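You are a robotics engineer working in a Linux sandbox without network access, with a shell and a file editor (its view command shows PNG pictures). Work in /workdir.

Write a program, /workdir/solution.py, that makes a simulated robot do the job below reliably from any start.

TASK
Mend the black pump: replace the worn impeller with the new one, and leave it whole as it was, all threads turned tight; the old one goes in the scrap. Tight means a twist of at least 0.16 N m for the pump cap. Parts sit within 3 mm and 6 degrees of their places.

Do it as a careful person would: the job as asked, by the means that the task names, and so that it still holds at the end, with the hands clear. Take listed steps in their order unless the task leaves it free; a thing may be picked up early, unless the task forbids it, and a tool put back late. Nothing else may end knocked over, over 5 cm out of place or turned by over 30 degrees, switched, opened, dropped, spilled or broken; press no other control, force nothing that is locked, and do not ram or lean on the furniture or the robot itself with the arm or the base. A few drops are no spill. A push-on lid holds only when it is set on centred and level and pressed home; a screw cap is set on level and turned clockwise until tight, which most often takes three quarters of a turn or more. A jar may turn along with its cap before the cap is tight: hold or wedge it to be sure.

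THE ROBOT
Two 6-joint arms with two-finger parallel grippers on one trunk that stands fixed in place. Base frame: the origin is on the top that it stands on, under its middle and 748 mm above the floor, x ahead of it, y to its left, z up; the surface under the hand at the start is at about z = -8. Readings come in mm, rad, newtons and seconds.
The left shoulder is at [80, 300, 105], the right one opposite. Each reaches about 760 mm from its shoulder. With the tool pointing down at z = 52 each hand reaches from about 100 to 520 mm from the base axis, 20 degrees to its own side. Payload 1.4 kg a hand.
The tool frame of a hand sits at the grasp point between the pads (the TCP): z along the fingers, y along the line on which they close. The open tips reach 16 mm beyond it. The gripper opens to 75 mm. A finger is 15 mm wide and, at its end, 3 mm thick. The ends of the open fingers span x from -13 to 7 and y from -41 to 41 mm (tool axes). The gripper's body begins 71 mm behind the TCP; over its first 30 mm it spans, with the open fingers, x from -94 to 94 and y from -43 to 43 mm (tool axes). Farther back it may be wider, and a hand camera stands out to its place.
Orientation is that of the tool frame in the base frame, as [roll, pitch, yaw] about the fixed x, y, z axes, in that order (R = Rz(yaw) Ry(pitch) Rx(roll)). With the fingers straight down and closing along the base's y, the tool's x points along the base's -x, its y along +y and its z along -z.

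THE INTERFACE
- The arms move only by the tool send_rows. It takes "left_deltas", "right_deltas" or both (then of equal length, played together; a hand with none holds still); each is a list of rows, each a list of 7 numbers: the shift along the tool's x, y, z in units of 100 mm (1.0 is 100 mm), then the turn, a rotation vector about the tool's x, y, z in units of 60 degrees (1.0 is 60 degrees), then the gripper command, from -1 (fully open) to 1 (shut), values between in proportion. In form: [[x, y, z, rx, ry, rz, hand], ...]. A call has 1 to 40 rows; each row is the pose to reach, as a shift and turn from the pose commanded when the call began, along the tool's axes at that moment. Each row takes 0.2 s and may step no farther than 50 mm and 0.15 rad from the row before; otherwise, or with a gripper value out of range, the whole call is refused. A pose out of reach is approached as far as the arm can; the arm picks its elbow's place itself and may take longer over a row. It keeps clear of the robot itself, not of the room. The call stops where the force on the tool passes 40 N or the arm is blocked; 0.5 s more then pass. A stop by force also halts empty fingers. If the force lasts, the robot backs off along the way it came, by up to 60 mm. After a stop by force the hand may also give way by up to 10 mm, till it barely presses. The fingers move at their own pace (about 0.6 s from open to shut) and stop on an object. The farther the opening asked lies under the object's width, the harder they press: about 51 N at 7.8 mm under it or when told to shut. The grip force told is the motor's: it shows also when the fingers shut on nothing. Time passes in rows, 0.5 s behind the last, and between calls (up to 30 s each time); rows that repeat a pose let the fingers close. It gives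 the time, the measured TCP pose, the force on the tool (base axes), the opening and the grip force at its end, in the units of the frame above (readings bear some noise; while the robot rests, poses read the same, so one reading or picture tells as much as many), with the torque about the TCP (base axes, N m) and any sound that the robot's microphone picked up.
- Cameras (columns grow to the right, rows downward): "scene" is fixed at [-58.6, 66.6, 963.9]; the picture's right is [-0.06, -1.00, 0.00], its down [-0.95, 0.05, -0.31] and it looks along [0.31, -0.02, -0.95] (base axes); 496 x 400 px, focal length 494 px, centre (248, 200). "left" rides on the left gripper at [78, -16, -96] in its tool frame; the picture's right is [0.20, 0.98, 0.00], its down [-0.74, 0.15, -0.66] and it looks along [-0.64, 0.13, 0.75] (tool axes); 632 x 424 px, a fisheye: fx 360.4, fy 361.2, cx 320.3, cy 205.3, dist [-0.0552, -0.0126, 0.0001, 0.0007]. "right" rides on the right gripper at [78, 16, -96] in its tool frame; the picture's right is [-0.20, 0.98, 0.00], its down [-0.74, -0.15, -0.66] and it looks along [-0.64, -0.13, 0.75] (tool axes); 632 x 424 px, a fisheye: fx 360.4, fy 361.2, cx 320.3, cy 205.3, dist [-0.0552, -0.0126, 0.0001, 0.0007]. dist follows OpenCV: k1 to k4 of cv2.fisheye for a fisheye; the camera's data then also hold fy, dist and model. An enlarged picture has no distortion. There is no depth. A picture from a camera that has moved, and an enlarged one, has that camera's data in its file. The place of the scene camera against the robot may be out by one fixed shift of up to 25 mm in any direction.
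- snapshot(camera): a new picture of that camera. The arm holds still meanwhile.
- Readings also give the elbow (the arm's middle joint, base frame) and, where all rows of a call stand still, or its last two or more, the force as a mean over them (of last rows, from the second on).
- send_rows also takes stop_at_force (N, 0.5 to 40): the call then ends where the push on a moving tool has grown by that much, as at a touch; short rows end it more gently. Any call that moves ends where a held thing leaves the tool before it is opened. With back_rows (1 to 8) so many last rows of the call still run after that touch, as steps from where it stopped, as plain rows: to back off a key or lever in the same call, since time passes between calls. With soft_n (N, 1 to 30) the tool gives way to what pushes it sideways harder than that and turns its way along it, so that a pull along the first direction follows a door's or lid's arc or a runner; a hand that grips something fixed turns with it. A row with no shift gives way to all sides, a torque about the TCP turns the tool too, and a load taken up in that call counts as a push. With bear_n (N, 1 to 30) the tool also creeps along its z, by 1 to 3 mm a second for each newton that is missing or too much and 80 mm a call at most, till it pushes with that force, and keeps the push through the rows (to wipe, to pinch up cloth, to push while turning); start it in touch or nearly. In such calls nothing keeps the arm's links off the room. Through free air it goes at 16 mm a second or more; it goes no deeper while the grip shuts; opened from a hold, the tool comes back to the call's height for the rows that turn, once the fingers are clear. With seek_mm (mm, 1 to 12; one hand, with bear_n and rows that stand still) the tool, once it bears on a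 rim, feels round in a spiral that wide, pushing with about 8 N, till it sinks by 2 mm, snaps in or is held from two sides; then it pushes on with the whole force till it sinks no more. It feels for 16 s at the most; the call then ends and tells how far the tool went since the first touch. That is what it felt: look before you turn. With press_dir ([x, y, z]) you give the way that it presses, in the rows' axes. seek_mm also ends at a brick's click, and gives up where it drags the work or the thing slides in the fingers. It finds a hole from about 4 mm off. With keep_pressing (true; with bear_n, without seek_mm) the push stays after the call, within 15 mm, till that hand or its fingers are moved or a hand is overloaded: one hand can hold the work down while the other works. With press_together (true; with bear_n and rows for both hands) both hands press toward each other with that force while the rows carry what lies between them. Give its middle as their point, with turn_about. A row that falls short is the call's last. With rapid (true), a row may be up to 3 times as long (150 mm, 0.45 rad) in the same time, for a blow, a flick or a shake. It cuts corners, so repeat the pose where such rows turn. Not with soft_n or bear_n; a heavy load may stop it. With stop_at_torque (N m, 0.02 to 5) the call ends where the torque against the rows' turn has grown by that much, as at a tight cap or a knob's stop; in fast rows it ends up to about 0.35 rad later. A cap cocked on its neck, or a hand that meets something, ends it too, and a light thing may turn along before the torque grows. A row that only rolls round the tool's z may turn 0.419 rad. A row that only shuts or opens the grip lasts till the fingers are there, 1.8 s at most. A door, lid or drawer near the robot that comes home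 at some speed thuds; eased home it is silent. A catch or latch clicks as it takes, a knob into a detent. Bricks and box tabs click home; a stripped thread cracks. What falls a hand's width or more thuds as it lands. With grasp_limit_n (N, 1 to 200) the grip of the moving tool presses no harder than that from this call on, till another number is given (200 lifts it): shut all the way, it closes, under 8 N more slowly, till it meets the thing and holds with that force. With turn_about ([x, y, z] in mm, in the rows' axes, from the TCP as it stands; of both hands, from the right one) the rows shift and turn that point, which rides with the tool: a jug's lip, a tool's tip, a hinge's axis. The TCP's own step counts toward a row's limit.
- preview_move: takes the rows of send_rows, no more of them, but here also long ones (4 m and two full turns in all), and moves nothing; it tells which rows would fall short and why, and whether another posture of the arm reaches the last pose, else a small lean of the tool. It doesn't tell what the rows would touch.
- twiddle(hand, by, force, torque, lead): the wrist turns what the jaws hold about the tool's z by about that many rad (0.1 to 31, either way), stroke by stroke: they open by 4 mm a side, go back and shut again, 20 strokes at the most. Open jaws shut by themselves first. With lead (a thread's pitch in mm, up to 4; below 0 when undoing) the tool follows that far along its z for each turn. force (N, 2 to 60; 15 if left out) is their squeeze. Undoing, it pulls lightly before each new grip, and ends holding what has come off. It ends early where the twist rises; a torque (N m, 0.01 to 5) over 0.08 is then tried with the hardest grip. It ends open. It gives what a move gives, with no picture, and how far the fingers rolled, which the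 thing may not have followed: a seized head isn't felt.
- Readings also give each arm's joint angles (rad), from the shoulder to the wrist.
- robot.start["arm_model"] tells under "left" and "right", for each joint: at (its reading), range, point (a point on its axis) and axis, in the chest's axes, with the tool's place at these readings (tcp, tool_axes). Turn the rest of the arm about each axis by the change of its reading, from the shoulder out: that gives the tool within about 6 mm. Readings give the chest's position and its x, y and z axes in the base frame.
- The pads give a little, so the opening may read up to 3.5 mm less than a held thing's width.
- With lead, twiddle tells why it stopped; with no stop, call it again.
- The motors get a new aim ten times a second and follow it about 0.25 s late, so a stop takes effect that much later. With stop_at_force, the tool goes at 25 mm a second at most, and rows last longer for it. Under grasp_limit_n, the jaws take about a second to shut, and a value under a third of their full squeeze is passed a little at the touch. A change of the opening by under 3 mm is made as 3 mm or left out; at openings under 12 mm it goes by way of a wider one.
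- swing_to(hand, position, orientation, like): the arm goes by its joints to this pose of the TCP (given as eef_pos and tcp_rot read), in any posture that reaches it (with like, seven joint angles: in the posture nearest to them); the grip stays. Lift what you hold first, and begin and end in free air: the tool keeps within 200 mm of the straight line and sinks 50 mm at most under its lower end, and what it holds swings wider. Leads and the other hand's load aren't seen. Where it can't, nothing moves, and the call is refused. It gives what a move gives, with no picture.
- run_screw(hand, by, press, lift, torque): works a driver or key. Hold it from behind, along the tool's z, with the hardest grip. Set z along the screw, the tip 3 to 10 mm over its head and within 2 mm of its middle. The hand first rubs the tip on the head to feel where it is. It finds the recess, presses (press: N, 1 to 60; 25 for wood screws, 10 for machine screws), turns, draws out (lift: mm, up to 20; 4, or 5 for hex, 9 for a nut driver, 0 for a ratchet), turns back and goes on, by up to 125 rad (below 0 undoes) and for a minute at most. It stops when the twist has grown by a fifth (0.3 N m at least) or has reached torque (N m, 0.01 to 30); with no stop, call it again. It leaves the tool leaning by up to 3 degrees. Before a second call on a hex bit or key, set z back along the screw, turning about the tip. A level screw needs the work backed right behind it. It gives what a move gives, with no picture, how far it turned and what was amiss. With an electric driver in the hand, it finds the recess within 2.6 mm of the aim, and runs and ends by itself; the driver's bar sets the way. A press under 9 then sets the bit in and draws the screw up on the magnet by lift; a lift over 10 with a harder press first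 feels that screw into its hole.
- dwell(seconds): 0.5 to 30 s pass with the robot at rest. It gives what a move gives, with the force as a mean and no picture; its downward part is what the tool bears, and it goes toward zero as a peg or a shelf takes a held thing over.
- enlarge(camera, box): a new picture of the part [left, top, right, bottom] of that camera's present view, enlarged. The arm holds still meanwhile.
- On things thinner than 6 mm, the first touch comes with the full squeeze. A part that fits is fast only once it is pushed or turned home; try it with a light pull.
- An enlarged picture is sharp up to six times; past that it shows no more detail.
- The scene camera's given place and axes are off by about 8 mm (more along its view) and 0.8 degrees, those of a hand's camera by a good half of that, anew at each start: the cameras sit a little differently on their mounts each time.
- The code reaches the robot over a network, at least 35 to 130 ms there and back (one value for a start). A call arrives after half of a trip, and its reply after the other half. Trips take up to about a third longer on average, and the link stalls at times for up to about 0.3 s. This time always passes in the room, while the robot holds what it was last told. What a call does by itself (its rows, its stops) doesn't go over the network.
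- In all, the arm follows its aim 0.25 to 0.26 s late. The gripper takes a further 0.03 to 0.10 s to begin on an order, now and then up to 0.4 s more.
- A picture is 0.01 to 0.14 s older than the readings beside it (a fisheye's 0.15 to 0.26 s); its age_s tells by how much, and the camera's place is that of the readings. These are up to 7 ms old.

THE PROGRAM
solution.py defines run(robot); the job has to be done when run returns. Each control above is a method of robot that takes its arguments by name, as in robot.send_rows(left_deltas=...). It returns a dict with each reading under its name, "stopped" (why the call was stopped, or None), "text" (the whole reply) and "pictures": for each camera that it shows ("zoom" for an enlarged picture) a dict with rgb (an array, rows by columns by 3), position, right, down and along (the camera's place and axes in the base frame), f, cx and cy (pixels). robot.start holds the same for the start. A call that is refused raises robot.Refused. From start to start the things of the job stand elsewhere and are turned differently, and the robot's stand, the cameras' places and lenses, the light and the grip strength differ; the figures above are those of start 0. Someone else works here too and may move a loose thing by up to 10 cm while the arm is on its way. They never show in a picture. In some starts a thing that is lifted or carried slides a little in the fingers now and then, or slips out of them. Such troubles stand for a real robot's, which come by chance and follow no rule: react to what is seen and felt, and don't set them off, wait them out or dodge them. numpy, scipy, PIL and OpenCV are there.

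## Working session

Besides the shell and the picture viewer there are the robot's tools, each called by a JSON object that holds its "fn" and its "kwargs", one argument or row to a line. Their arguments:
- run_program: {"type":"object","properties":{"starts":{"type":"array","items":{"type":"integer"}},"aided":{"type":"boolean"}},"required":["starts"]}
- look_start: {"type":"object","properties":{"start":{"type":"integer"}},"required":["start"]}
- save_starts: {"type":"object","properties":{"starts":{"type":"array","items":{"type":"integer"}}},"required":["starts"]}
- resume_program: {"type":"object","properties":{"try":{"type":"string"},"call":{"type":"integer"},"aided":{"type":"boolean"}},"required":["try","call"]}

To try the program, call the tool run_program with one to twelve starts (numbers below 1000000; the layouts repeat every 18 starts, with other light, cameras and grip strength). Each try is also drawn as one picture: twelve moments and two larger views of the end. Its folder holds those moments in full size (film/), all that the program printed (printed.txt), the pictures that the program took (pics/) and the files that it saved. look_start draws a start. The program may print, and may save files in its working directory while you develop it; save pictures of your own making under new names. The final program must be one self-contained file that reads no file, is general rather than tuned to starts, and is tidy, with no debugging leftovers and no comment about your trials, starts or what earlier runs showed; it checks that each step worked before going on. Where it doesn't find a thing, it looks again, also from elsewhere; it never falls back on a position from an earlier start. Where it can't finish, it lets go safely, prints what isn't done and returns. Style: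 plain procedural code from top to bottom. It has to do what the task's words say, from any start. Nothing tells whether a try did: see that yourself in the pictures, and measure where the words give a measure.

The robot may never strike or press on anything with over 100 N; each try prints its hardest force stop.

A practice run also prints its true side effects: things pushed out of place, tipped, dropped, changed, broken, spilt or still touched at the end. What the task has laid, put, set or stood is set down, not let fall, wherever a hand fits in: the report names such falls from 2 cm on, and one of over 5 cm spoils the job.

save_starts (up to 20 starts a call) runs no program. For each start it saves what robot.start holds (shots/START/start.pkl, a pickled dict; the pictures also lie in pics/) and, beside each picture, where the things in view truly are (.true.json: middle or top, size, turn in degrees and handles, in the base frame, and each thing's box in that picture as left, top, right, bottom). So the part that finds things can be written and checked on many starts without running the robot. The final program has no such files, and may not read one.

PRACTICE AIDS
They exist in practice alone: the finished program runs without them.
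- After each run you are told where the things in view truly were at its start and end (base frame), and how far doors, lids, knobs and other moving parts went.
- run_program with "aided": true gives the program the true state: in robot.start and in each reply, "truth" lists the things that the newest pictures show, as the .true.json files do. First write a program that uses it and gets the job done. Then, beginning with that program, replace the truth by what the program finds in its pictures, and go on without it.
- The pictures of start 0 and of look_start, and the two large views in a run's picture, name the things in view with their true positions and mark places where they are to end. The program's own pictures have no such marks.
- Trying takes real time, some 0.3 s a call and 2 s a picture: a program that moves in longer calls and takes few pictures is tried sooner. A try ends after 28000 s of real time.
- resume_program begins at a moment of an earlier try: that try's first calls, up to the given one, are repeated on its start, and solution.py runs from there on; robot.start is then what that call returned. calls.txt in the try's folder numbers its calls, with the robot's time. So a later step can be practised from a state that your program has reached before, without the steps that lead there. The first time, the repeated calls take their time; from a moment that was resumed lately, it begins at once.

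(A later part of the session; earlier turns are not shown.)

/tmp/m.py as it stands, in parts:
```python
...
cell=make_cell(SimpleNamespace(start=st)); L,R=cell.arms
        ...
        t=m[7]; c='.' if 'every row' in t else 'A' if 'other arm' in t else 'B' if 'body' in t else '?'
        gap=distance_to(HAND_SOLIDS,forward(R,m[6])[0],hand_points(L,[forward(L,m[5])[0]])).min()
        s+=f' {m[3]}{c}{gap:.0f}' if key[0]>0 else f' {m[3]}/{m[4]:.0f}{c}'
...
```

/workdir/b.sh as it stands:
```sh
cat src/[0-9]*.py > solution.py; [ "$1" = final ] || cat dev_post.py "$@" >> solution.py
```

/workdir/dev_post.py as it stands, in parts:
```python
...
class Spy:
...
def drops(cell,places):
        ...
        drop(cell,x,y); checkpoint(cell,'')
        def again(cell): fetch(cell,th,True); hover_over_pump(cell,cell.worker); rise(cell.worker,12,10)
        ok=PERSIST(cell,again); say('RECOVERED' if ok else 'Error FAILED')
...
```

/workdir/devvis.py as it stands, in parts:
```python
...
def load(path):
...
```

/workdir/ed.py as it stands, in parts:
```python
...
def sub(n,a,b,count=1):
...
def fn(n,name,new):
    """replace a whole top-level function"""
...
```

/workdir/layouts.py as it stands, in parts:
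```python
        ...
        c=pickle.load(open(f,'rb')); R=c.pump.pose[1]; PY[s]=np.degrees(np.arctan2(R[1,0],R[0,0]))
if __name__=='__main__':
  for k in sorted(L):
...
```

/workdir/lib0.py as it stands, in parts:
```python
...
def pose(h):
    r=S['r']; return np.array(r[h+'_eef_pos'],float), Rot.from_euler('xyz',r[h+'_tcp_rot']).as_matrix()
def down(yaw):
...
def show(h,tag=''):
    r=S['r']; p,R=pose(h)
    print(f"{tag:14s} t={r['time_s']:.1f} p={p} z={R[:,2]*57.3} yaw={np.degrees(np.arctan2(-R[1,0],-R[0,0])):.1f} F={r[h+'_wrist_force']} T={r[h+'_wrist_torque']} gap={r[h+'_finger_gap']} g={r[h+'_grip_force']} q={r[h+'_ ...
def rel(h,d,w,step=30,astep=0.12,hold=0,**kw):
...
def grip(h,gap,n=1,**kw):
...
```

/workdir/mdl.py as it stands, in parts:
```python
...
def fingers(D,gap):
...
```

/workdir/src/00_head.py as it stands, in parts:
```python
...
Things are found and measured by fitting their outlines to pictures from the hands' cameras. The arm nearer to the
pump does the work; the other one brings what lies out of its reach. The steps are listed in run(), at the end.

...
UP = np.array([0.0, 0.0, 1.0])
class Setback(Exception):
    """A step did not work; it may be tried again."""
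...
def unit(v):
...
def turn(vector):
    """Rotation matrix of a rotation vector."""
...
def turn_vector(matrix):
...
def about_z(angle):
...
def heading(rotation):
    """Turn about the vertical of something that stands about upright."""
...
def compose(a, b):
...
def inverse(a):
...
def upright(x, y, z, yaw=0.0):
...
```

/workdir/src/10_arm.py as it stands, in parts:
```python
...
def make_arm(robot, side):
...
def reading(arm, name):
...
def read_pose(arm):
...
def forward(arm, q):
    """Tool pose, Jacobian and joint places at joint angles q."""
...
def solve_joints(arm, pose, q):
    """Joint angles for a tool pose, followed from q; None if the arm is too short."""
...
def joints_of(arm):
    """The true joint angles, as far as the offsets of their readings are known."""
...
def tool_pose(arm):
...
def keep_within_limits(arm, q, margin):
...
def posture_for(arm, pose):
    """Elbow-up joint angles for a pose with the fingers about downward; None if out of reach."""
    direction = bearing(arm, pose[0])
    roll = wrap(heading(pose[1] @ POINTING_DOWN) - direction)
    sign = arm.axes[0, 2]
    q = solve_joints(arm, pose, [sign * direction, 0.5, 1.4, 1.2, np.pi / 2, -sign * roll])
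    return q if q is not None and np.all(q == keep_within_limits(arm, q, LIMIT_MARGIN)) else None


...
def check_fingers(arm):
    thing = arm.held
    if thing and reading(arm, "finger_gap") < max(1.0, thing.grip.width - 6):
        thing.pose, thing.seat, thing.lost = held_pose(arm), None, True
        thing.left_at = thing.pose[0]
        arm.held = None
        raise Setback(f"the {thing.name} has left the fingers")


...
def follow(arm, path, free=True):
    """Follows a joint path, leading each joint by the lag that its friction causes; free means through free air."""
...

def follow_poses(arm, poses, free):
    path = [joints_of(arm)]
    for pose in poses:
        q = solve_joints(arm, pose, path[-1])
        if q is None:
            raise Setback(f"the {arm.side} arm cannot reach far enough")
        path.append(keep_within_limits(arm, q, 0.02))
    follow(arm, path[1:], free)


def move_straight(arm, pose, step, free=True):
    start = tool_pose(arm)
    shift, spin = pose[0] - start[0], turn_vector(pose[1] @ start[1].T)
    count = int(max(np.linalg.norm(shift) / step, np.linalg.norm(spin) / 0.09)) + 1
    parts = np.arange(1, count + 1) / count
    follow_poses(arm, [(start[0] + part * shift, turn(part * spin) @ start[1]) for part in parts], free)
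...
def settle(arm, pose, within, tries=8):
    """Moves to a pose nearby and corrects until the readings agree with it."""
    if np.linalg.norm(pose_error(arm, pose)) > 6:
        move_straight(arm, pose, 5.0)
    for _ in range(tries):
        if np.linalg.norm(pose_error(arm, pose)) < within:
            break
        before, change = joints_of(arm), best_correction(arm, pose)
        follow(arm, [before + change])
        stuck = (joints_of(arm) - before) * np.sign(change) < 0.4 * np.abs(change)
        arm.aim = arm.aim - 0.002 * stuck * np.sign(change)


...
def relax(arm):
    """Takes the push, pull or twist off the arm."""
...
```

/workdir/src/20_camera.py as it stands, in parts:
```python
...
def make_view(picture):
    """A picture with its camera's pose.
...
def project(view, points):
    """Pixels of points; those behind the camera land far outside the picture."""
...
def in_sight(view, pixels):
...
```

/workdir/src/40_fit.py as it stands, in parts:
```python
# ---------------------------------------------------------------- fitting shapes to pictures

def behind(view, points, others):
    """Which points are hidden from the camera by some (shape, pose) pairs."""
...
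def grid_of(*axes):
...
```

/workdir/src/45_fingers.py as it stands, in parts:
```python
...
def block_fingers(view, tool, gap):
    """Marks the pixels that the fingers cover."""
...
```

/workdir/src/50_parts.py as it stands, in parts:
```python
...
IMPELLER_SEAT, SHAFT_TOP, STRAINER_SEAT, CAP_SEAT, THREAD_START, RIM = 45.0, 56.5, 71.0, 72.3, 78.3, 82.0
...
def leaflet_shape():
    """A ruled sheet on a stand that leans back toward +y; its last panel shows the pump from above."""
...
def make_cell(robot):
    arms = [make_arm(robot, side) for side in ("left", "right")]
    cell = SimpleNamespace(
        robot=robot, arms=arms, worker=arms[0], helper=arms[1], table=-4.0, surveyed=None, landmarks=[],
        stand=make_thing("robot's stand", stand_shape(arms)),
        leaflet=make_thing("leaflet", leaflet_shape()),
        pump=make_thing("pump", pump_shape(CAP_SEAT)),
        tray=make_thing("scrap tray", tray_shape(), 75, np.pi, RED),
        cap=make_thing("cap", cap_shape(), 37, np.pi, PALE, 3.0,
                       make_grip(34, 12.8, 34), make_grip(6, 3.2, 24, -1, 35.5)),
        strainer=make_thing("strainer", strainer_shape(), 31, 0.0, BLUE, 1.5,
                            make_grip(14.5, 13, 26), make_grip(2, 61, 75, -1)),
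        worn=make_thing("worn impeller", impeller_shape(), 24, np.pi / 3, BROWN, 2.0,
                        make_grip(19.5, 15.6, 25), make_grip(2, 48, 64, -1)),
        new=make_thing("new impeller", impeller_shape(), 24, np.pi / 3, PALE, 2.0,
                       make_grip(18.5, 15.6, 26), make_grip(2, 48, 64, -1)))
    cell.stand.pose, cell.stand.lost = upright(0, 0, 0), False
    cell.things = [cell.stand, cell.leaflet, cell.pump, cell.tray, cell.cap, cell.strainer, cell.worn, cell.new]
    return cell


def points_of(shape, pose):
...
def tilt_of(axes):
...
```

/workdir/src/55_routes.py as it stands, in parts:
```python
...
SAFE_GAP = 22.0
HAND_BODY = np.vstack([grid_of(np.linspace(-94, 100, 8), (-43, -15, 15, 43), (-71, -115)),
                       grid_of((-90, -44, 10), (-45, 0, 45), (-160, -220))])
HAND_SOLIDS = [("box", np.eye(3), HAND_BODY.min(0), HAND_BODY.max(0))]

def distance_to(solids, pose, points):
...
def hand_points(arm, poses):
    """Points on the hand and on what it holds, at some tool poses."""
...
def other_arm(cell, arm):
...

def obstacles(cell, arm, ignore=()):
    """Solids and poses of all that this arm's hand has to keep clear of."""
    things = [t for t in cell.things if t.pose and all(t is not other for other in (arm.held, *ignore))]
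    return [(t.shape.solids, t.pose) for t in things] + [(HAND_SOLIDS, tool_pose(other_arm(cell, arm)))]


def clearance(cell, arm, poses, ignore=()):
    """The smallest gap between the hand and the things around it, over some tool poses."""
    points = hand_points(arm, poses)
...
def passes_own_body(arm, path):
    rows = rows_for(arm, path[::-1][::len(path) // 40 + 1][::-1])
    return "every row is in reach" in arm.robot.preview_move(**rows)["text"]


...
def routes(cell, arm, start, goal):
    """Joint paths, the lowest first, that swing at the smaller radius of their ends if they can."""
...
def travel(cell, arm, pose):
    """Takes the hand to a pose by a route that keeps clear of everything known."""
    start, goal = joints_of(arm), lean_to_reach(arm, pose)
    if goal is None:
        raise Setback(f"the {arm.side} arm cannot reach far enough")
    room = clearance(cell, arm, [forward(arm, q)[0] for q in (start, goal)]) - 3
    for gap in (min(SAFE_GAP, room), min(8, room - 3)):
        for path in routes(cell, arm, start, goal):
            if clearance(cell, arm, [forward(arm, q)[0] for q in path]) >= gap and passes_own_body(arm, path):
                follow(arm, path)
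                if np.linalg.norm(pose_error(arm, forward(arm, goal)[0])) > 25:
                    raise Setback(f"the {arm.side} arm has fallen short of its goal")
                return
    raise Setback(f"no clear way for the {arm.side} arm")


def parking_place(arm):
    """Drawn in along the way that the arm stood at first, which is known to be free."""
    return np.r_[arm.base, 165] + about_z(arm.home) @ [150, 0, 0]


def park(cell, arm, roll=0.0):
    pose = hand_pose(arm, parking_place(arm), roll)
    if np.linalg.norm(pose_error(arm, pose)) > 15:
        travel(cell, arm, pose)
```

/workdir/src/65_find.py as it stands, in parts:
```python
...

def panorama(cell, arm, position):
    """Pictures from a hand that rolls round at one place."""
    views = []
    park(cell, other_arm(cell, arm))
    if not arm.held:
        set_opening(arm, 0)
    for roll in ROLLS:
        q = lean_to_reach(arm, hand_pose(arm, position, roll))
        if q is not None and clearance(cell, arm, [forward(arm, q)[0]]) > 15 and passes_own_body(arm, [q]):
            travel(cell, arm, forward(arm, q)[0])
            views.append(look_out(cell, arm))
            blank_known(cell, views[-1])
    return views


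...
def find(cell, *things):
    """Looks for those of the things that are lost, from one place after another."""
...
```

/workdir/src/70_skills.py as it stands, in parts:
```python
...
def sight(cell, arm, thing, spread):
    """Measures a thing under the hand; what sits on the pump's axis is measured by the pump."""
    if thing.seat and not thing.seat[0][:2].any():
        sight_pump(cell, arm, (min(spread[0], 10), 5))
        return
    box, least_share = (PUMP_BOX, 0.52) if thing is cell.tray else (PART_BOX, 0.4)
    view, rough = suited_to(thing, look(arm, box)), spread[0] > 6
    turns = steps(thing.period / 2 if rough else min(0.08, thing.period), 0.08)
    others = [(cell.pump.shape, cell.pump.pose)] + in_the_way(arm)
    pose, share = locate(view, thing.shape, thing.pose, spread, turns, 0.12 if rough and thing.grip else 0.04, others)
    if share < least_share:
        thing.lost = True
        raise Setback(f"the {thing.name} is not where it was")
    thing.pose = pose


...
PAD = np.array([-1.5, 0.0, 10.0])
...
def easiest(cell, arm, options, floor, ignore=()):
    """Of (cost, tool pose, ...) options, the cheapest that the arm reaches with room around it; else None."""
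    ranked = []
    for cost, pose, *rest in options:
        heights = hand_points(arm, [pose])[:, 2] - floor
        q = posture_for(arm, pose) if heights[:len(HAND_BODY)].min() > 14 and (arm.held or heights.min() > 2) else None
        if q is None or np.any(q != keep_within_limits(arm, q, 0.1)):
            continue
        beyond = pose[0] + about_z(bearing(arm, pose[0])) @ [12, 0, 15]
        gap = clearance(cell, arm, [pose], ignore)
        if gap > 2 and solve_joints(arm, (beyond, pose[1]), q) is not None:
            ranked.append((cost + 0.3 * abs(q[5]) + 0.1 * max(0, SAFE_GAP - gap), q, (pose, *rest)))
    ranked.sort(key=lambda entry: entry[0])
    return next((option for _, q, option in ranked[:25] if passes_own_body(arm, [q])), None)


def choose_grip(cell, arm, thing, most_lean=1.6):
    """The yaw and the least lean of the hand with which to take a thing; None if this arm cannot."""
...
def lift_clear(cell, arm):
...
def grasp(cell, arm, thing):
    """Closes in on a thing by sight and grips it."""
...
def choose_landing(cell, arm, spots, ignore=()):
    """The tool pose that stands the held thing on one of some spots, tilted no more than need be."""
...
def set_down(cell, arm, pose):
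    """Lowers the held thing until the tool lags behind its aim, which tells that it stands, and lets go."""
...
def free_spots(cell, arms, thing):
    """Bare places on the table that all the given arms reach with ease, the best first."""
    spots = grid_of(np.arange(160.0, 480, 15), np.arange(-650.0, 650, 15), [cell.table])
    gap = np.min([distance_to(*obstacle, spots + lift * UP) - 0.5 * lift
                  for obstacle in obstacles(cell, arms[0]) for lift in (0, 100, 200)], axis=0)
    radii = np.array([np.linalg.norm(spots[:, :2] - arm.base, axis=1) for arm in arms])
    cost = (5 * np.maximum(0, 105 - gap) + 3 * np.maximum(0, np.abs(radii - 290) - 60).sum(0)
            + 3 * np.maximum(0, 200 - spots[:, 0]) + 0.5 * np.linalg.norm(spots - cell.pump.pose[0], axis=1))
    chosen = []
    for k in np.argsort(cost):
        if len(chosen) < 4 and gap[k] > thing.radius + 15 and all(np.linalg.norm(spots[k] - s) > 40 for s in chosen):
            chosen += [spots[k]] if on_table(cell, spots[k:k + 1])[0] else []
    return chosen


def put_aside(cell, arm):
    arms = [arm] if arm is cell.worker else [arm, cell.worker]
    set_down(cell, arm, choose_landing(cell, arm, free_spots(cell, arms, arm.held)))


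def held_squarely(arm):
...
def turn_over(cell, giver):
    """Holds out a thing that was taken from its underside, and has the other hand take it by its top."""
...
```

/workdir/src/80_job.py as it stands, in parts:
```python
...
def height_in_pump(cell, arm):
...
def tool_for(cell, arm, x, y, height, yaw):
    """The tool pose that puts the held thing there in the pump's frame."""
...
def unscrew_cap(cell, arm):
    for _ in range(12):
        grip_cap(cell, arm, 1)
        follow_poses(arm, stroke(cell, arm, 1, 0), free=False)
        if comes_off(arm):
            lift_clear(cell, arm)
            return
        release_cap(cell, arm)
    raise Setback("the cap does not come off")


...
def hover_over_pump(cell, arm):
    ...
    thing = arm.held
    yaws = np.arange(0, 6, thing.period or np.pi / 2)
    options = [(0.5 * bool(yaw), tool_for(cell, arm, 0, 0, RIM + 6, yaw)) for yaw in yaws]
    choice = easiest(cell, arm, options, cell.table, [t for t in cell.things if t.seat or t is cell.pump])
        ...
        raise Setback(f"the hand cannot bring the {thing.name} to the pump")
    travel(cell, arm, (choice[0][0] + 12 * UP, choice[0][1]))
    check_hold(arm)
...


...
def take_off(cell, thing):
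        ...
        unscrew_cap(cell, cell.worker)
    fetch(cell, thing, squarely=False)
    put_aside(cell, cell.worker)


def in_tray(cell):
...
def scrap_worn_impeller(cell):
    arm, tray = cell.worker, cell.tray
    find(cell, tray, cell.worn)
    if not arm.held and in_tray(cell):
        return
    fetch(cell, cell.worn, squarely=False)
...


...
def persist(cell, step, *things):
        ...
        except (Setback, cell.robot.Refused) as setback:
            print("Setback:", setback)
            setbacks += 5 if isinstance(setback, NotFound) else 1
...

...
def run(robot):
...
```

```bash
cd /workdir && cp -r src bak/src_074 && cat ed.py && nproc && cat > fuzz.py <<'EOF'
"""Offline planning fuzz: ideal robot, truth-based vision, random layouts. python3 fuzz.py first last [srcdir] [-v]"""
import sys,glob,pickle,io,contextlib,traceback,os
os.environ['OMP_NUM_THREADS']='1'; os.environ['OPENBLAS_NUM_THREADS']='1'
SRC=next((a for a in sys.argv[3:] if a[0]!='-'),'src'); V='-v' in sys.argv; SLIP='-s' in sys.argv
exec(''.join(open(f).read() for f in sorted(glob.glob(f'/workdir/{SRC}/[0-9]*.py'))))
cv2.setNumThreads(0); np.set_printoptions(precision=0,suppress=True)
START=pickle.load(open('/workdir/shots/504/start.pkl','rb'))
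W=SimpleNamespace()
def layout(rng):
    while True:
        yaw=np.radians(rng.choice([-45,-90,-135])+rng.uniform(-7,7))
        p=np.array([rng.uniform(240,410),rng.uniform(-300,300),rng.uniform(-9,2)])
        if not 180<min(np.hypot(p[0]-60,p[1]-s*300) for s in (1,-1))<362: continue
        pump=(p,about_z(yaw)); loc=lambda x,y,a:compose(pump,upright(x,y,0,a))
        t=np.array([rng.uniform(-290,-120),rng.uniform(-140,115)]); n=np.array([rng.uniform(-200,330),rng.uniform(-180,120)])
        if np.linalg.norm(t)<165 or np.linalg.norm(n)<122 or np.linalg.norm(t-n)<125: continue
        T=dict(pump=pump,tray=loc(*t,rng.uniform(-.52,.52)),new=loc(*n,rng.uniform(0,6)),leaflet=loc(rng.uniform(-125,125),rng.uniform(175,310),rng.uniform(-.3,.3)))
        ls=leaflet_shape().solids
        if min(distance_to(ls,T['leaflet'],T[k][0][None])[0]-r for k,r in (('pump',78),('tray',90),('new',65)))<0: continue
        c=make_cell0(SimpleNamespace(start=START))
        if min(distance_to(c.stand.shape.solids,c.stand.pose,T[k][0][None])[0]-r for k,r in (('tray',62),('new',60)))<0: continue
        if min(T['tray'][0][0]-100,T['new'][0][0]-170)<0: continue
        if any(not 138<min(np.linalg.norm(T[k][0][:2]-a.base) for a in c.arms)<r for k,r in (('tray',430),('new',550))): continue
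        if min(distance_to(ls,T['leaflet'],hand_points(a,[tool_pose(a)])).min() for a in c.arms)<10: continue
        return T
def links(arm,q):
    (p,R),_,P=forward(arm,q); out=unit(P[4]-P[5]-(P[4]-P[5])@R[:,2]*R[:,2]); w=p-185*R[:,2]
    pts=[np.linspace(P[1],P[2],8),np.linspace(P[2],P[3],8),np.linspace(P[3],w,3),np.linspace(w,w+85*out,4)]
    return np.vstack(pts)
class Fake:
    class Refused(Exception): pass
    def __init__(s):
        s.start=START; s.arms={k:make_arm(s,k) for k in ('left','right')}; s.q={k:joints_of(a) for k,a in s.arms.items()}
        s.gap=dict(left=75,right=75); s.held=dict(left=None,right=None); s.notes=set(); s.rows=0
    def reply(s,text=''):
        r=dict(stopped=None,text=text)
        for k,a in s.arms.items():
            p,R=forward(a,s.q[k])[0]; r[k+'_eef_pos']=p; r[k+'_tcp_rot']=Rotation.from_matrix(R).as_euler('xyz')
            r[k+'_joint angles']=np.insert(s.q[k],2,0); r[k+'_finger_gap']=s.gap[k]; r[k+'_wrist_force']=[0,0,99]; r[k+'_wrist_torque']=[0,0,0]
        return r
    def body(s,k,q):
        p,R=forward(s.arms[k],q)[0]; return np.vstack([links(s.arms[k],q),grid_of((-65,0,70),(-12,12),(-100,-140))@R.T+p])
    def check(s,k,q):
        o='left' if k=='right' else 'right'; a=s.arms[k]
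        if q is None or np.any(q!=keep_within_limits(a,q,0)): return 'reach'
        if np.linalg.norm(s.body(k,q)[:,None]-s.body(o,s.q[o]),axis=2).min()<92: return 'other arm'
        pose=forward(a,q)[0]; h=HAND_BODY[:64]@pose[1].T+pose[0]; h=np.vstack([h,pose[0]])
        if np.any((np.linalg.norm(h[:,:2]-a.base,axis=1)<68)&(h[:,2]<130)): return 'body'
    def play(s,k,rows,fine):
        a=s.arms[k]; q=s.q[k]; base=forward(a,q)[0]; last=np.zeros(6)
        for row in rows:
            row6=np.array(row[:6]); n=int(max(np.linalg.norm(row6[:3]-last[:3])/.6,np.linalg.norm(row6[3:]-last[3:])/.3))+1
            if fine and (np.linalg.norm(row6[:3]-last[:3])>.5 or np.linalg.norm(turn_vector(turn(last[3:]*np.pi/3).T@turn(row6[3:]*np.pi/3)))>.15): raise s.Refused('row too long')
            pose=compose(base,(100*row6[:3],turn(row6[3:]*np.pi/3))); last=row6
            q2=solve_joints(a,pose,q) if n==1 else posture_for(a,pose)
            why=s.check(k,q2); yield q2,why
            if why: return
            q=q2
    def preview_move(s,**kw):
        (k,rows),=kw.items(); why=[w for _,w in s.play(k[:-7],rows,False) if w]
        return dict(text=why[0] if why else 'every row is in reach')
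    def dwell(s,seconds): return s.reply()
    def send_rows(s,**kw):
        (k,rows),=kw.items(); k=k[:-7]; a=s.arms[k]; cell=W.cell; real=next(x for x in cell.arms if x.side==k); text=''
        for q,why in s.play(k,rows,True):
            s.rows+=1
            if why: text='out of reach'; s.notes.add(f'OOR {why} {forward(a,s.q[k])[0][0]//50*50}'); break
            pose=forward(a,q)[0]; th=real.held
            if th:
                low=points_of(th.shape,compose(pose,real.hold))[:,2].min()-W.T['pump'][0][2]
                if low<0:
                    q2=solve_joints(a,(pose[0]-low*UP,pose[1]),q); q=q if q2 is None else q2; pose=forward(a,q)[0]
            s.q[k]=q
            for name in ('leaflet','pump','stand'):
                t=getattr(cell,name); tp=W.T.get(name,t.pose)
                if distance_to(t.shape.solids,tp,links(a,q)[3:]).min()<33: s.notes.add('LINK hits '+name)
                if distance_to(t.shape.solids,tp,HAND_BODY@pose[1].T+pose[0]).min()<1: s.notes.add('HAND hits '+name)
            if th and SLIP and not th.seat and W.slips and np.linalg.norm((pose[0]-W.T['pump'][0])[:2])>125 and W.rng.random()<.02:
                p=compose(pose,real.hold); p=upright(*(p[0][:2]+W.rng.normal(0,25,2)),W.T['pump'][0][2],heading(p[1]))
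                if free(th,p): W.slips-=1; W.T[key(th)]=p; s.gap[k]=0; s.held[k]=None; print('SLIP',th.name,p[0]); return s.reply()
        want=(1-rows[-1][6])*37.5
        if want>1: s.gap[k]=want
        elif W.closing: s.gap[k]=W.closing.grip.width
        elif not real.held: s.gap[k]=0
        return s.reply(text)
def key(th): return next(k for k,v in vars(W.cell).items() if v is th)
def free(th,p): return all(distance_to(t.shape.solids,W.T.get(key(t),t.pose),p[0][None]+(0,0,2)).min()>th.radius+12 and np.linalg.norm(W.T.get(key(t),t.pose)[0]-p[0])>50 for t in W.cell.things if t is not th and t.pose and not t.seat)
make_cell0=make_cell
def make_cell(r): W.cell=make_cell0(r); return W.cell
def friction_lag(arm,q): return np.zeros(6)
def calibrate_camera(cell,arm): park(cell,arm); arm.mount=upright(0,0,0)
VIEWS={k:make_view(START['pictures'][k]) for k in ('left','right')}
def look(arm,box):
    arm.reading=arm.robot.reply(); check_fingers(arm); v=SimpleNamespace(**vars(VIEWS[arm.side])); v.blocked=v.blocked*0
    v.pose=compose(tool_pose(arm),compose(inverse(read_pose(arm.robot.arms[arm.side])),v.pose)); block_fingers(v,tool_pose(arm),reading(arm,'finger_gap')); return v
def blank_known(*a): pass
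def spot_thing(cell,views,th):
    pose=W.T[key(th)]; P=points_of(th.shape,pose)[::5]
    for v in views:
        others=[(getattr(cell,n).shape,W.T.get(n,cell.stand.pose)) for n in ('pump','leaflet','stand') if getattr(cell,n) is not th]
        if np.mean(in_sight(v,project(v,P))&~behind(v,P,others))>(.25 if th is cell.leaflet else .7) and np.linalg.norm((pose[0]-v.tool[0])[:2])<(600 if th is cell.leaflet else 450): return pose
def spot_leaflet(cell,views): return spot_thing(cell,views,cell.leaflet)
def locate(view,shape,pose,spread,*a,**k):
    th=next(t for t in W.cell.things if t.shape is shape)
    if SLIP and spread[0]==36 and W.moves and not th.seat and not any(a.held for a in W.cell.arms) and W.rng.random()<.4:
        d=about_z(W.rng.uniform(0,7))@[W.rng.uniform(60,100),0,0]; p=(pose[0]+d,pose[1])
        if free(th,p): W.moves-=1; W.T[key(th)]=p; print('MOVED',th.name,p[0]); return pose,0
    return pose,1.0
_close=close_on
def close_on(arm,th):
    relax(arm); W.closing=th
    try: _close(arm,th)
    finally: W.closing=None
_off=comes_off
def comes_off(arm): W.n+=1; return W.n%2==0 and _off(arm)
_tt=turn_tight
def turn_tight(cell,arm): _tt(cell,arm); return height_in_pump(cell,arm)<CAP_SEAT+1.5
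def one(seed):
    W.rng=np.random.default_rng(seed); W.T=layout(W.rng); W.closing=None; W.n=0; W.slips=W.moves=1; r=Fake(); buf=io.StringIO()
    head=f"{seed} pump{W.T['pump'][0][:2]}y{np.degrees(heading(W.T['pump'][1])):.0f} tray{W.T['tray'][0][:2]} new{W.T['new'][0][:2]} leaf{W.T['leaflet'][0][:2]}"
    with contextlib.redirect_stdout(sys.stdout if V else buf):
        try: run(r)
        except Exception: print('CRASH',traceback.format_exc()[-400:])
    L=buf.getvalue().strip().split('\n'); ok='mended' in L[-1]
    L=[l.replace('Setback: ','')[:60 if 'CRASH' not in buf.getvalue() else 200] for l in dict.fromkeys(L) if 'mended' not in l and 'left the fingers' not in l and 'not where it was' not in l and not (ok and l[:4] in ('SLIP','MOVE'))]
    return ok,(head+' '+' | '.join(L+sorted(r.notes)) if L or r.notes else '')
if V:
    _travel=travel
    def travel(cell,arm,pose):
        if sys._getframe(1).f_code.co_name!='panorama': print('travel',arm.side,sys._getframe(1).f_code.co_name,tool_pose(arm)[0],pose[0],arm.held and arm.held.name)
        _travel(cell,arm,pose)
if __name__=='__main__':
    from multiprocessing import Pool
    seeds=range(int(sys.argv[1]),int(sys.argv[2]))
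    R=[one(s) for s in seeds] if V else Pool().map(one,seeds,1)
    for ok,t in sorted(R,key=lambda r:r[0])[:int(os.environ.get('N',999))]:
        if t: print('ok  ' if ok else 'FAIL',t[:330])
    print(sum(r[0] for r in R),'of',len(R))
EOF
time python3 fuzz.py 0 8
```

```text
import glob
def sub(n,a,b,count=1):
    p=glob.glob(f'/workdir/src/{n}*.py')[0] if n[0].isdigit() else n
    s=open(p).read()
    assert s.count(a)>=1,('missing',n,a[:60])
    assert count==0 or s.count(a)==count,('count',s.count(a),n,a[:60])
    open(p,'w').write(s.replace(a,b))
def fn(n,name,new):
    """replace a whole top-level function"""
    import re
    p=glob.glob(f'/workdir/src/{n}*.py')[0] if n[0].isdigit() else n
    s=open(p).read(); m=re.search(rf'^def {name}\(.*?(?=^\S|\Z)',s.replace('\ndef '+name+'(','\ndef '+name+'(',1),re.S|re.M)
    i=s.index(f'def {name}('); m=re.compile(r'^\S',re.M).search(s,s.index('\n',i)); j=m.start() if m else len(s)
    open(p,'w').write(s[:i]+(new.strip('\n')+'\n\n\n' if new.strip() else '')+s[j:])
2
FAIL 0 pump[391. 260.]y-90 tray[334. 453.] new[312. 146.] leaf[651. 328.] the new impeller will not sit well in the fingers | Not done: fit the new impeller; put the strainer back; screw
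FAIL 3 pump[ 290. -299.]y-87 tray[218. -63.] new[ 298. -572.] leaf[ 554. -169.] the new impeller will not sit well in the fingers | Not done: fit the new impeller; put the strainer back; screw
FAIL 4 pump[ 340. -244.]y-39 tray[ 170. -181.] new[ 479. -391.] leaf[413. -28.] the new impeller will not sit well in the fingers | Not done: fit the new impeller; put the strainer back; screw
FAIL 6 pump[274.  44.]y-90 tray[344. 201.] new[ 346. -283.] leaf[567. -31.] no clear way for the left arm | Not done: fit the new impeller; put the strainer back; screw | OOR reach [ 200. -300.  150.] | OOR reach [200. 250. 150.]
4 of 8
real	1m25.057s
user	2m41.180s
sys	0m0.153s
```

```bash
cd /workdir && python3 - <<'EOF'
exec(open('ed.py').read())
sub('fuzz.py',"if V:\n    _travel","if V:\n    _hs=held_squarely\n    def held_squarely(arm):\n        p,R=inverse(arm.hold); print('hold',p+R@PAD,np.degrees(tilt_of(R))); return _hs(arm)\n    _travel")
EOF
python3 fuzz.py 0 1 -v | tail -32 | head -22; python3 fuzz.py 6 7 -v | uniq | tail -60 | head -24
```

```text
hold [-1.  4. 37.] 178.36760691292102
travel left set_down [344.  98.  89.] [342.  99.  82.] new impeller
travel left grasp [342.  99.  99.] [340. 100.  90.] None
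travel left grasp [341. 100.  96.] [340. 100.  65.] None
hold [-1.  5. 37.] 177.91719627018384
travel left set_down [345.  97.  89.] [342.  98.  82.] new impeller
travel left grasp [343.  98.  99.] [340. 100.  90.] None
travel left grasp [341. 100.  96.] [341. 100.  65.] None
hold [-1.  4. 37.] 177.7918478702313
travel left set_down [345.  97.  89.] [342.  98.  82.] new impeller
Setback: the new impeller will not sit well in the fingers
travel left grasp [343.  98. 153.] [340. 100.  90.] None
travel left grasp [341. 100.  96.] [341. 100.  65.] None
hold [-1.  4. 35.] 178.1240944273633
travel left set_down [345.  98.  86.] [341.  99.  80.] new impeller
travel left grasp [342.  99.  95.] [340. 100.  88.] None
travel left grasp [341. 100.  94.] [340. 100.  63.] None
hold [-1.  3. 35.] 178.12873679520592
travel left set_down [344.  98.  85.] [341.  99.  80.] new impeller
travel left grasp [342.  99.  95.] [340. 100.  88.] None
travel left grasp [340. 100.  94.] [340. 100.  63.] None
hold [-1.  4. 33.] 178.18262812065166
travel left park [398. 294. 114.] [210. 297. 165.] None
travel right park [ 398. -294.  121.] [ 210. -297.  165.] None
travel left survey_pump [210. 297. 165.] [274.  44. 154.] None
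travel left survey_pump [274.  44. 154.] [274.  44. 144.] None
travel left survey_pump [274.  44. 144.] [274.  44. 144.] None
travel left park [210. 297. 165.] [210. 297. 165.] None
travel right park [ 210. -297.  165.] [ 210. -297.  165.] None
travel left grip_cap [210. 297. 165.] [274.  45. 135.] None
travel left grip_cap [273.  43. 137.] [275.  45. 136.] None
hold [-0.  0. 34.] 179.99999879258172
travel left set_down [273.  43. 154.] [204. 206.  78.] cap
travel left grasp [204. 206.  90.] [273.  45. 145.] None
travel left grasp [273.  45. 151.] [273.  45. 120.] None
hold [-0. -0. 16.] 179.99993699405007
travel left set_down [273.  45. 123.] [175. -48.  60.] strainer
travel left grasp [174. -48.  72.] [273.  45. 124.] None
travel left grasp [273.  45. 130.] [273.  45.  99.] None
hold [ 0.  0. 24.] 179.6561678405826
travel left scrap_worn_impeller [273.  45. 132.] [344. 201. 102.] worn impeller
travel left set_down [344. 201. 104.] [342. 202.  70.] worn impeller
travel left park [342. 202.  86.] [210. 297. 165.] None
travel right grasp [ 210. -297.  165.] [ 345. -283.   78.] None
travel right grasp [ 345. -283.   78.] [ 345. -283.   53.] None
travel right set_down [ 345. -283.   53.] [ 279. -156.   63.] new impeller
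```

```bash
cd /workdir && python3 - <<'EOF'
exec(open('ed.py').read())
sub('fuzz.py',"s.gap=dict(left=75","s.aim=dict(s.q); s.gap=dict(left=75")
sub('fuzz.py',"a=s.arms[k]; q=s.q[k]; base=","a=s.arms[k]; q=s.aim[k]; base=")
sub('fuzz.py',"if why: text='out of reach';","if why: s.aim[k]=s.q[k]; text='out of reach';")
sub('fuzz.py',"pose=forward(a,q)[0]; th=real.held","pose=forward(a,q)[0]; th=real.held; s.aim[k]=q")
EOF
time N=30 python3 fuzz.py 0 44
```

```text
FAIL 6 pump[274.  44.]y-90 tray[344. 201.] new[ 346. -283.] leaf[567. -31.] no clear way for the left arm | Not done: fit the new impeller; put the strainer back; screw
FAIL 9 pump[ 348. -106.]y-89 tray[298. 180.] new[202.  62.] leaf[ 606. -173.] no clear way for the right arm | Not done: put the worn impeller in the scrap; fit the new im
FAIL 36 pump[405. 217.]y-51 tray[202. 362.] new[ 475. -116.] leaf[643. 326.] the hand cannot bring the cap to the pump | Not done: screw the cap on tight; draw the hands clear
FAIL 38 pump[ 265. -139.]y-84 tray[166. 138.] new[ 272. -465.] leaf[ 541. -140.] no clear way for the right arm | Not done: put the worn impeller in the scrap; fit the new im
40 of 44
real	3m7.134s
user	6m3.331s
sys	0m0.333s
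```

```bash
cd /workdir && python3 - <<'EOF'
exec(open('ed.py').read())
fn('10','follow_poses','''
def follow_poses(arm, poses, free):
    """Follows tool poses; where the wrist is at its limit, the hand leans so that the fingers keep their way."""
    path = [joints_of(arm)]
    for position, axes in poses:
        q = path[-1]
        for _ in range(3):
            q = solve_joints(arm, (position, axes), q)
            if q is None:
                raise Setback(f"the {arm.side} arm cannot reach far enough")
            q = keep_within_limits(arm, q, 0.02)
            axes = forward(arm, q)[0][1]
        path.append(q)
    follow(arm, path[1:], free)
''')
sub('55','''HAND_SOLIDS = [("box", np.eye(3), HAND_BODY.min(0), HAND_BODY.max(0))]''',
'''# The room that one hand leaves to the other, since the wrists stand out and the robot keeps its arms apart.
HAND_ROOM = [("box", np.eye(3), HAND_BODY.min(0) - 50, HAND_BODY.max(0) + (50, 50, 35))]''')
sub('55','HAND_SOLIDS','HAND_ROOM')
fn('55','clearance','''
def clearances(cell, arm, poses, ignore=()):
    """The smallest gap between the hand and each of the things around it, over some tool poses."""
    points = hand_points(arm, poses)
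    return np.array([distance_to(*obstacle, points).min() for obstacle in obstacles(cell, arm, ignore)])
''')
sub('55','''    room = clearance(cell, arm, [forward(arm, q)[0] for q in (start, goal)]) - 3
    for gap in (min(SAFE_GAP, room), min(8, room - 3)):
        for path in routes(cell, arm, start, goal):
            if clearance(cell, arm, [forward(arm, q)[0] for q in path]) >= gap and passes_own_body(arm, path):
''','''    room = clearances(cell, arm, [forward(arm, q)[0] for q in (start, goal)]) - 3
    for gaps in (np.minimum(SAFE_GAP, room), np.minimum(8, room - 3)):
        for path in routes(cell, arm, start, goal):
            if all(clearances(cell, arm, [forward(arm, q)[0] for q in path]) >= gaps) and passes_own_body(arm, path):
''')
sub('65','clearance(cell, arm, [forward(arm, q)[0]]) > 15','clearances(cell, arm, [forward(arm, q)[0]]).min() > 15')
sub('70','gap = clearance(cell, arm, [pose], ignore)','gap = clearances(cell, arm, [pose], ignore).min()')
fn('70','put_aside','''
def put_aside(cell, arm, taker=None):
    """Stands the held thing on the table, within reach of the arm that is to take it next."""
    arms = [arm, taker] if taker and taker is not arm else [arm]
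    set_down(cell, arm, choose_landing(cell, arm, free_spots(cell, arms, arm.held)))
''')
fn('70','pick_up','''
def pick_up(cell, first, thing):
    """Lifts a thing with the first hand if that can take it about straight, else with the hand that can."""
    second = other_arm(cell, first)
    find(cell, thing)
    thing.grip = thing.top if tilt_of(thing.pose[1]) < 1.1 else thing.under
    for arm, most_lean in [(first, 0.25), (second, 0.0), (first, 0.7), (second, 0.7), (first, 1.6), (second, 1.6)]:
        park(cell, other_arm(cell, arm))
        if choose_grip(cell, arm, thing, most_lean):
            grasp(cell, arm, thing)
            lift_clear(cell, arm)
            return
    thing.lost = True
    raise Setback(f"neither hand can get at the {thing.name}")
''')
fn('70','fetch','''
def fetch(cell, taker, thing, squarely):
    """Gets a thing into an arm's hand, top up; to sit squarely there it may have to be set down and taken again."""
    for _ in range(8):
        arm = next((arm for arm in cell.arms if arm.held), None)
        if arm is None:
            pick_up(cell, cell.worker if thing.seat else taker, thing)
        elif thing.grip is thing.under:
            turn_over(cell, arm)
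        elif arm is taker and (held_squarely(arm) or not squarely):
            return
        else:
            put_aside(cell, arm, taker)
    raise Setback(f"the {thing.name} will not sit well in the fingers")
''')
sub('80','fetch(cell, thing, squarely=False)','fetch(cell, cell.worker, thing, squarely=False)')
for n in ('cell.worn','cell.new','cell.strainer','cap'): sub('80',f'fetch(cell, {n},',f'fetch(cell, arm, {n},')
sub('80','''    arm, tray = cell.worker, cell.tray
    find(cell, tray, cell.worn)
    if not arm.held and in_tray(cell):
''','''    tray = cell.tray
    find(cell, tray, cell.worn)
    arm = min(cell.arms, key=lambda arm: np.linalg.norm(tray.pose[0][:2] - arm.base) - 100 * (arm is cell.worker))
    if not arm.held and in_tray(cell):
''')
sub('00','the other one brings what lies out of its reach','the other one helps where that one cannot reach')
sub('dev_post.py','fetch(cell,th,True)','fetch(cell,cell.worker,th,True)')
sub('/tmp/m.py','HAND_SOLIDS','HAND_ROOM')
EOF
python3 /tmp/m.py | grep -o "[0-9]*A[0-9]*" | cut -dA -f2 | sort -n | uniq -c; python3 fuzz.py 6 7 -v | uniq | grep -B8 -m1 Setback; python3 fuzz.py 36 37 -v | uniq | grep -B6 -m1 Setback
```

```text
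     47 0
travel left scrap_worn_impeller [273.  45. 126.] [344. 201. 102.] worn impeller
travel left set_down [344. 201. 102.] [342. 202.  66.] worn impeller
travel left park [342. 202.  64.] [210. 297. 165.] None
travel right grasp [ 210. -297.  165.] [ 345. -283.   78.] None
travel right grasp [ 345. -283.   78.] [ 345. -283.   53.] None
travel right set_down [ 345. -283.   53.] [ 279. -156.   63.] new impeller
travel right park [ 279. -156.   63.] [ 210. -297.  165.] None
travel left grasp [210. 297. 165.] [ 279. -156.   78.] None
Setback: no clear way for the left arm
hold [-0. -0. 15.] 180.0
travel left hover_over_pump [263. 191.  50.] [403. 217. 120.] strainer
hold [-0. -0. 15.] 179.99999914622634
travel left grasp [403. 217. 126.] [264.  71.  94.] None
travel left grasp [264.  71.  94.] [264.  71.  69.] None
hold [ 0.  0. 34.] 179.99999914622634
Setback: the hand cannot bring the cap to the pump
```

```bash
cd /workdir && python3 - <<'EOF'
exec(open('ed.py').read())
fn('10','follow_poses','''
def posture_near(arm, pose, q):
    """Joint angles for a pose near q; where the wrist is at its limit, the hand leans about the fingers."""
    position, axes = pose
    for _ in range(3):
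        q = solve_joints(arm, (position, axes), q)
        if q is None:
            raise Setback(f"the {arm.side} arm cannot reach far enough")
        q = keep_within_limits(arm, q, 0.02)
        axes = forward(arm, q)[0][1]
    return q


def follow_poses(arm, poses, free):
    path = [joints_of(arm)]
    for pose in poses:
        path.append(posture_near(arm, pose, path[-1]))
    follow(arm, path[1:], free)
''')
sub('10','''agree with it."""
''','''agree with it."""
    pose = forward(arm, posture_near(arm, pose, joints_of(arm)))[0]
''')
sub('80','options = [(0.5 * bool(yaw), tool_for(cell, arm, 0, 0, RIM + 6, yaw)) for yaw in yaws]','options = [(0.5 * bool(yaw), tool_for(cell, arm, 0, 0, RIM - thing.top.level, yaw), yaw) for yaw in yaws]')
sub('80','travel(cell, arm, (choice[0][0] + 12 * UP, choice[0][1]))','travel(cell, arm, tool_for(cell, arm, 0, 0, RIM + 18, choice[1]))')
sub('70','''    cost = (5 * np.maximum(0, 105 - gap) + 3 * np.maximum(0, np.abs(radii - 290) - 60).sum(0)
''','''    strain = 3 * np.maximum(0, np.abs(radii - 290) - 60) + 10 * np.maximum(0, radii - 410)
    cost = (5 * np.maximum(0, 105 - gap) + strain.sum(0)
''')
EOF
time N=30 python3 fuzz.py 0 120
```

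```text
FAIL 23 pump[265. 102.]y-86 tray[242. 276.] new[ 269. -136.] leaf[563. 242.] no clear way for the left arm | Not done: fit the new impeller; put the strainer back; screw | OOR other arm [ 250. -150.   50.]
FAIL 46 pump[286.  73.]y-96 tray[335. 345.] new[ 238. -134.] leaf[567.  44.] no clear way for the left arm | Not done: fit the new impeller; put the strainer back; screw
FAIL 56 pump[296.  32.]y-87 tray[298. 284.] new[ 248. -151.] leaf[596. -32.] no clear way for the left arm | Not done: fit the new impeller; put the strainer back; screw
FAIL 59 pump[241.  20.]y-95 tray[219. 206.] new[ 257. -187.] leaf[538.  23.] the left hand finds nowhere to set the strainer down | Not done: take the strainer out; put the worn impeller in th
FAIL 104 pump[309. 205.]y-83 tray[312. 485.] new[ 251. -127.] leaf[610. 184.] no clear way for the left arm | Not done: fit the new impeller; put the strainer back; screw
ok   8 pump[344. 119.]y-86 tray[328. 365.] new[ 295. -148.] leaf[569. 241.] no clear way for the left arm
115 of 120
real	7m43.518s
user	15m14.408s
sys	0m0.615s
```

```bash
cd /workdir && for s in 23 46 104; do python3 fuzz.py $s $((s+1)) -v | uniq | grep -B4 -m1 Setback; echo; done 2>&1 | grep -v "^Traceback\|^  \|Broken\|Exception\|During"; python3 /tmp/m.py | sed -n 16,27p
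```

```text
travel left grasp [240. 276.  63.] [ 268. -137.   77.] None
travel left grasp [ 268. -136.   77.] [ 268. -137.   52.] None
hold [-0.  0. 18.] 179.99999540228822
travel left hover_over_pump [ 268. -136.   52.] [266. 103. 122.] new impeller
Setback: no clear way for the left arm

hold [-0. -0. 19.] 179.99997263925198
travel left scrap_worn_impeller [285.  74. 133.] [335. 345. 109.] worn impeller
travel left set_down [335. 345. 109.] [333. 345.  73.] worn impeller
travel left grasp [333. 345.  71.] [ 237. -134.   85.] None
Setback: no clear way for the left arm

travel left scrap_worn_impeller [307. 205. 130.] [312. 485. 106.] worn impeller
travel left set_down [312. 485. 106.] [311. 484.  70.] worn impeller
travel left grasp [310. 484.  68.] [ 250. -127.   82.] None
travel left grasp [ 250. -127.   82.] [ 250. -127.   57.] None
Setback: no clear way for the left arm

(1.1, 25)  320.115 345.93 370.70 395.48 420.25 445.3 470.0 495.0 520.0 545.0 570.0 595.0
(1.1, 70)  320.114 345.92 370.70 395.48 420.25 445.12 470.0 495.0 520.0 545.0 570.0 595.0
(1.1, 120)  320.113 345.90 370.68 395.50 420.31 445.13 470.0 495.0 520.0 545.0 570.0 595.0
(1.1, 165)  320.117 345.98 370.80 395.58 420.40 445.23 470.6 495.0 520.0 545.0 570.0 595.0
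(1.2, 25)  320.104 345.80 370.57 395.33 420.10 445A0 470A0 495A0 520A0 545A0 570A0 595A0
(1.2, 70)  320.102 345.78 370.56 395.33 420.10 445A0 470A0 495A0 520A0 545A0 570A0 595A0
(1.2, 120)  320.101 345.77 370.54 395.35 420.15 445.0 470.0 495.0 520.0 545.0 570.0 595.0
(1.2, 165)  320.105 345.86 370.67 395.43 420.25 445.7 470.0 495.0 520.0 545.0 570.0 595.0
(1.3, 25)  320.96 345.72 370.47 395.23 420A0 445A0 470A0 495A0 520A0 545A0 570A0 595A0
(1.3, 70)  320.93 345.69 370.46 395.23 420A0 445A0 470A0 495A0 520A0 545A0 570A0 595A0
(1.3, 120)  320.92 345.68 370.44 395.24 420.5 445.0 470.0 495.0 520.0 545.0 570A0 595A0
(1.3, 165)  320.97 345.77 370.58 395.34 420.14 445.0 470.0 495.0 520.0 545.0 570.0 595A0
```

```bash
cd /workdir && python3 - <<'EOF'
exec(open('ed.py').read())
sub('55','''# The room that one hand leaves to the other, since the wrists stand out and the robot keeps its arms apart.
HAND_ROOM = [("box", np.eye(3), HAND_BODY.min(0) - 50, HAND_BODY.max(0) + (50, 50, 35))]''',
'''HAND_SOLIDS = [("box", np.eye(3), HAND_BODY.min(0), HAND_BODY.max(0))]
# The room around an arm's parking place. The other hand stays out of it, or its wrist would be caught underneath.
PARKING_BAY = [("box", np.eye(3), np.array([-150.0, -95, -20]), np.array([150.0, 95, 250]))]''')
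fn('55','obstacles','''
def obstacles(cell, arm, ignore=()):
    """Solids and poses of all that this arm's hand has to keep clear of."""
    other = other_arm(cell, arm)
    things = [t for t in cell.things if t.pose and all(t is not skipped for skipped in (arm.held, other.held, *ignore))]
    others_room = [(HAND_SOLIDS, tool_pose(other)), (PARKING_BAY, upright(*parking_place(other), other.home))]
    return [(t.shape.solids, t.pose) for t in things] + others_room
''')
EOF
sed -n '/^def free_spots/,/^def put_aside/p' src/70_skills.py
```

```text
def free_spots(cell, arms, thing):
    """Bare places on the table that all the given arms reach with ease, the best first."""
    spots = grid_of(np.arange(160.0, 480, 15), np.arange(-650.0, 650, 15), [cell.table])
    gap = np.min([distance_to(*obstacle, spots + lift * UP) - 0.5 * lift
                  for obstacle in obstacles(cell, arms[0]) for lift in (0, 100, 200)], axis=0)
    radii = np.array([np.linalg.norm(spots[:, :2] - arm.base, axis=1) for arm in arms])
    strain = 3 * np.maximum(0, np.abs(radii - 290) - 60) + 10 * np.maximum(0, radii - 410)
    cost = (5 * np.maximum(0, 105 - gap) + strain.sum(0)
            + 3 * np.maximum(0, 200 - spots[:, 0]) + 0.5 * np.linalg.norm(spots - cell.pump.pose[0], axis=1))
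    chosen = []
    for k in np.argsort(cost):
        if len(chosen) < 4 and gap[k] > thing.radius + 15 and all(np.linalg.norm(spots[k] - s) > 40 for s in chosen):
            chosen += [spots[k]] if on_table(cell, spots[k:k + 1])[0] else []
    return chosen


def put_aside(cell, arm, taker=None):
```

```bash
cd /workdir && python3 - <<'EOF'
exec(open('ed.py').read())
sub('55','''# The room around an arm's parking place. The other hand stays out of it, or its wrist would be caught underneath.
PARKING_BAY = [("box", np.eye(3), np.array([-150.0, -95, -20]), np.array([150.0, 95, 250]))]
''','')
fn('55','obstacles','''
def parking_place(arm):
    """Drawn in along the way that the arm stood at first, which is known to be free."""
    return np.r_[arm.base, 165] + about_z(arm.home) @ [150, 0, 0]


def parking_bay(arm):
    """The room around a parked hand. The other hand stays out of it, or its wrist would be caught underneath."""
    solids = [("box", np.eye(3), np.array([-150.0, -95, -20]), np.array([150.0, 95, 250]))]
    return solids, upright(*parking_place(arm), arm.home)


def obstacles(cell, arm, ignore=()):
    """Solids and poses of all that this arm's hand has to keep clear of."""
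    things = [t for t in cell.things if t.pose and all(t is not skipped for skipped in (arm.held, *ignore))]
    other = other_arm(cell, arm)
    return [(t.shape.solids, t.pose) for t in things] + [(HAND_SOLIDS, tool_pose(other)), parking_bay(other)]
''')
s=open('src/55_routes.py').read(); i=s.rindex('def parking_place'); j=s.index('def park(cell'); open('src/55_routes.py','w').write(s[:i]+s[j:])
sub('70','''    gap = np.min([distance_to(*obstacle, spots + lift * UP) - 0.5 * lift
                  for obstacle in obstacles(cell, arms[0]) for lift in (0, 100, 200)], axis=0)''',
'''    around = obstacles(cell, arms[0]) + [parking_bay(other_arm(cell, arm)) for arm in arms[1:]]
    gap = np.min([distance_to(*obstacle, spots + lift * UP) - 0.5 * lift
                  for obstacle in around for lift in (0, 100, 200)], axis=0)''')
sub('/tmp/m.py','distance_to(HAND_ROOM,forward(R,m[6])[0],','distance_to(*parking_bay(R),')
EOF
python3 /tmp/m.py | grep -o "[0-9]*A[0-9]*" | cut -dA -f2 | sort -n | uniq -c; time N=30 python3 fuzz.py 0 120
```

```text
     47 0
FAIL 8 pump[344. 119.]y-86 tray[328. 365.] new[ 295. -148.] leaf[569. 241.] no clear way for the left arm | Not done: fit the new impeller; put the strainer back; screw
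FAIL 23 pump[265. 102.]y-86 tray[242. 276.] new[ 269. -136.] leaf[563. 242.] no clear way for the left arm | Not done: fit the new impeller; put the strainer back; screw
FAIL 32 pump[280.  65.]y-96 tray[289. 354.] new[ 362. -177.] leaf[507. 127.] the right hand finds nowhere to set the new impeller down | Not done: fit the new impeller; put the strainer back; screw
FAIL 46 pump[286.  73.]y-96 tray[335. 345.] new[ 238. -134.] leaf[567.  44.] no clear way for the left arm | Not done: fit the new impeller; put the strainer back; screw
FAIL 59 pump[241.  20.]y-95 tray[219. 206.] new[ 257. -187.] leaf[538.  23.] the left hand finds nowhere to set the strainer down | Not done: take the strainer out; put the worn impeller in th
FAIL 101 pump[326. -77.]y-92 tray[410. 167.] new[ 338. -312.] leaf[ 531. -170.] the right hand finds nowhere to set the worn impeller down | Not done: put the worn impeller in the scrap; fit the new im
FAIL 104 pump[309. 205.]y-83 tray[312. 485.] new[ 251. -127.] leaf[610. 184.] no clear way for the left arm | Not done: fit the new impeller; put the strainer back; screw
113 of 120
real	7m33.740s
user	14m53.922s
sys	0m0.475s
```

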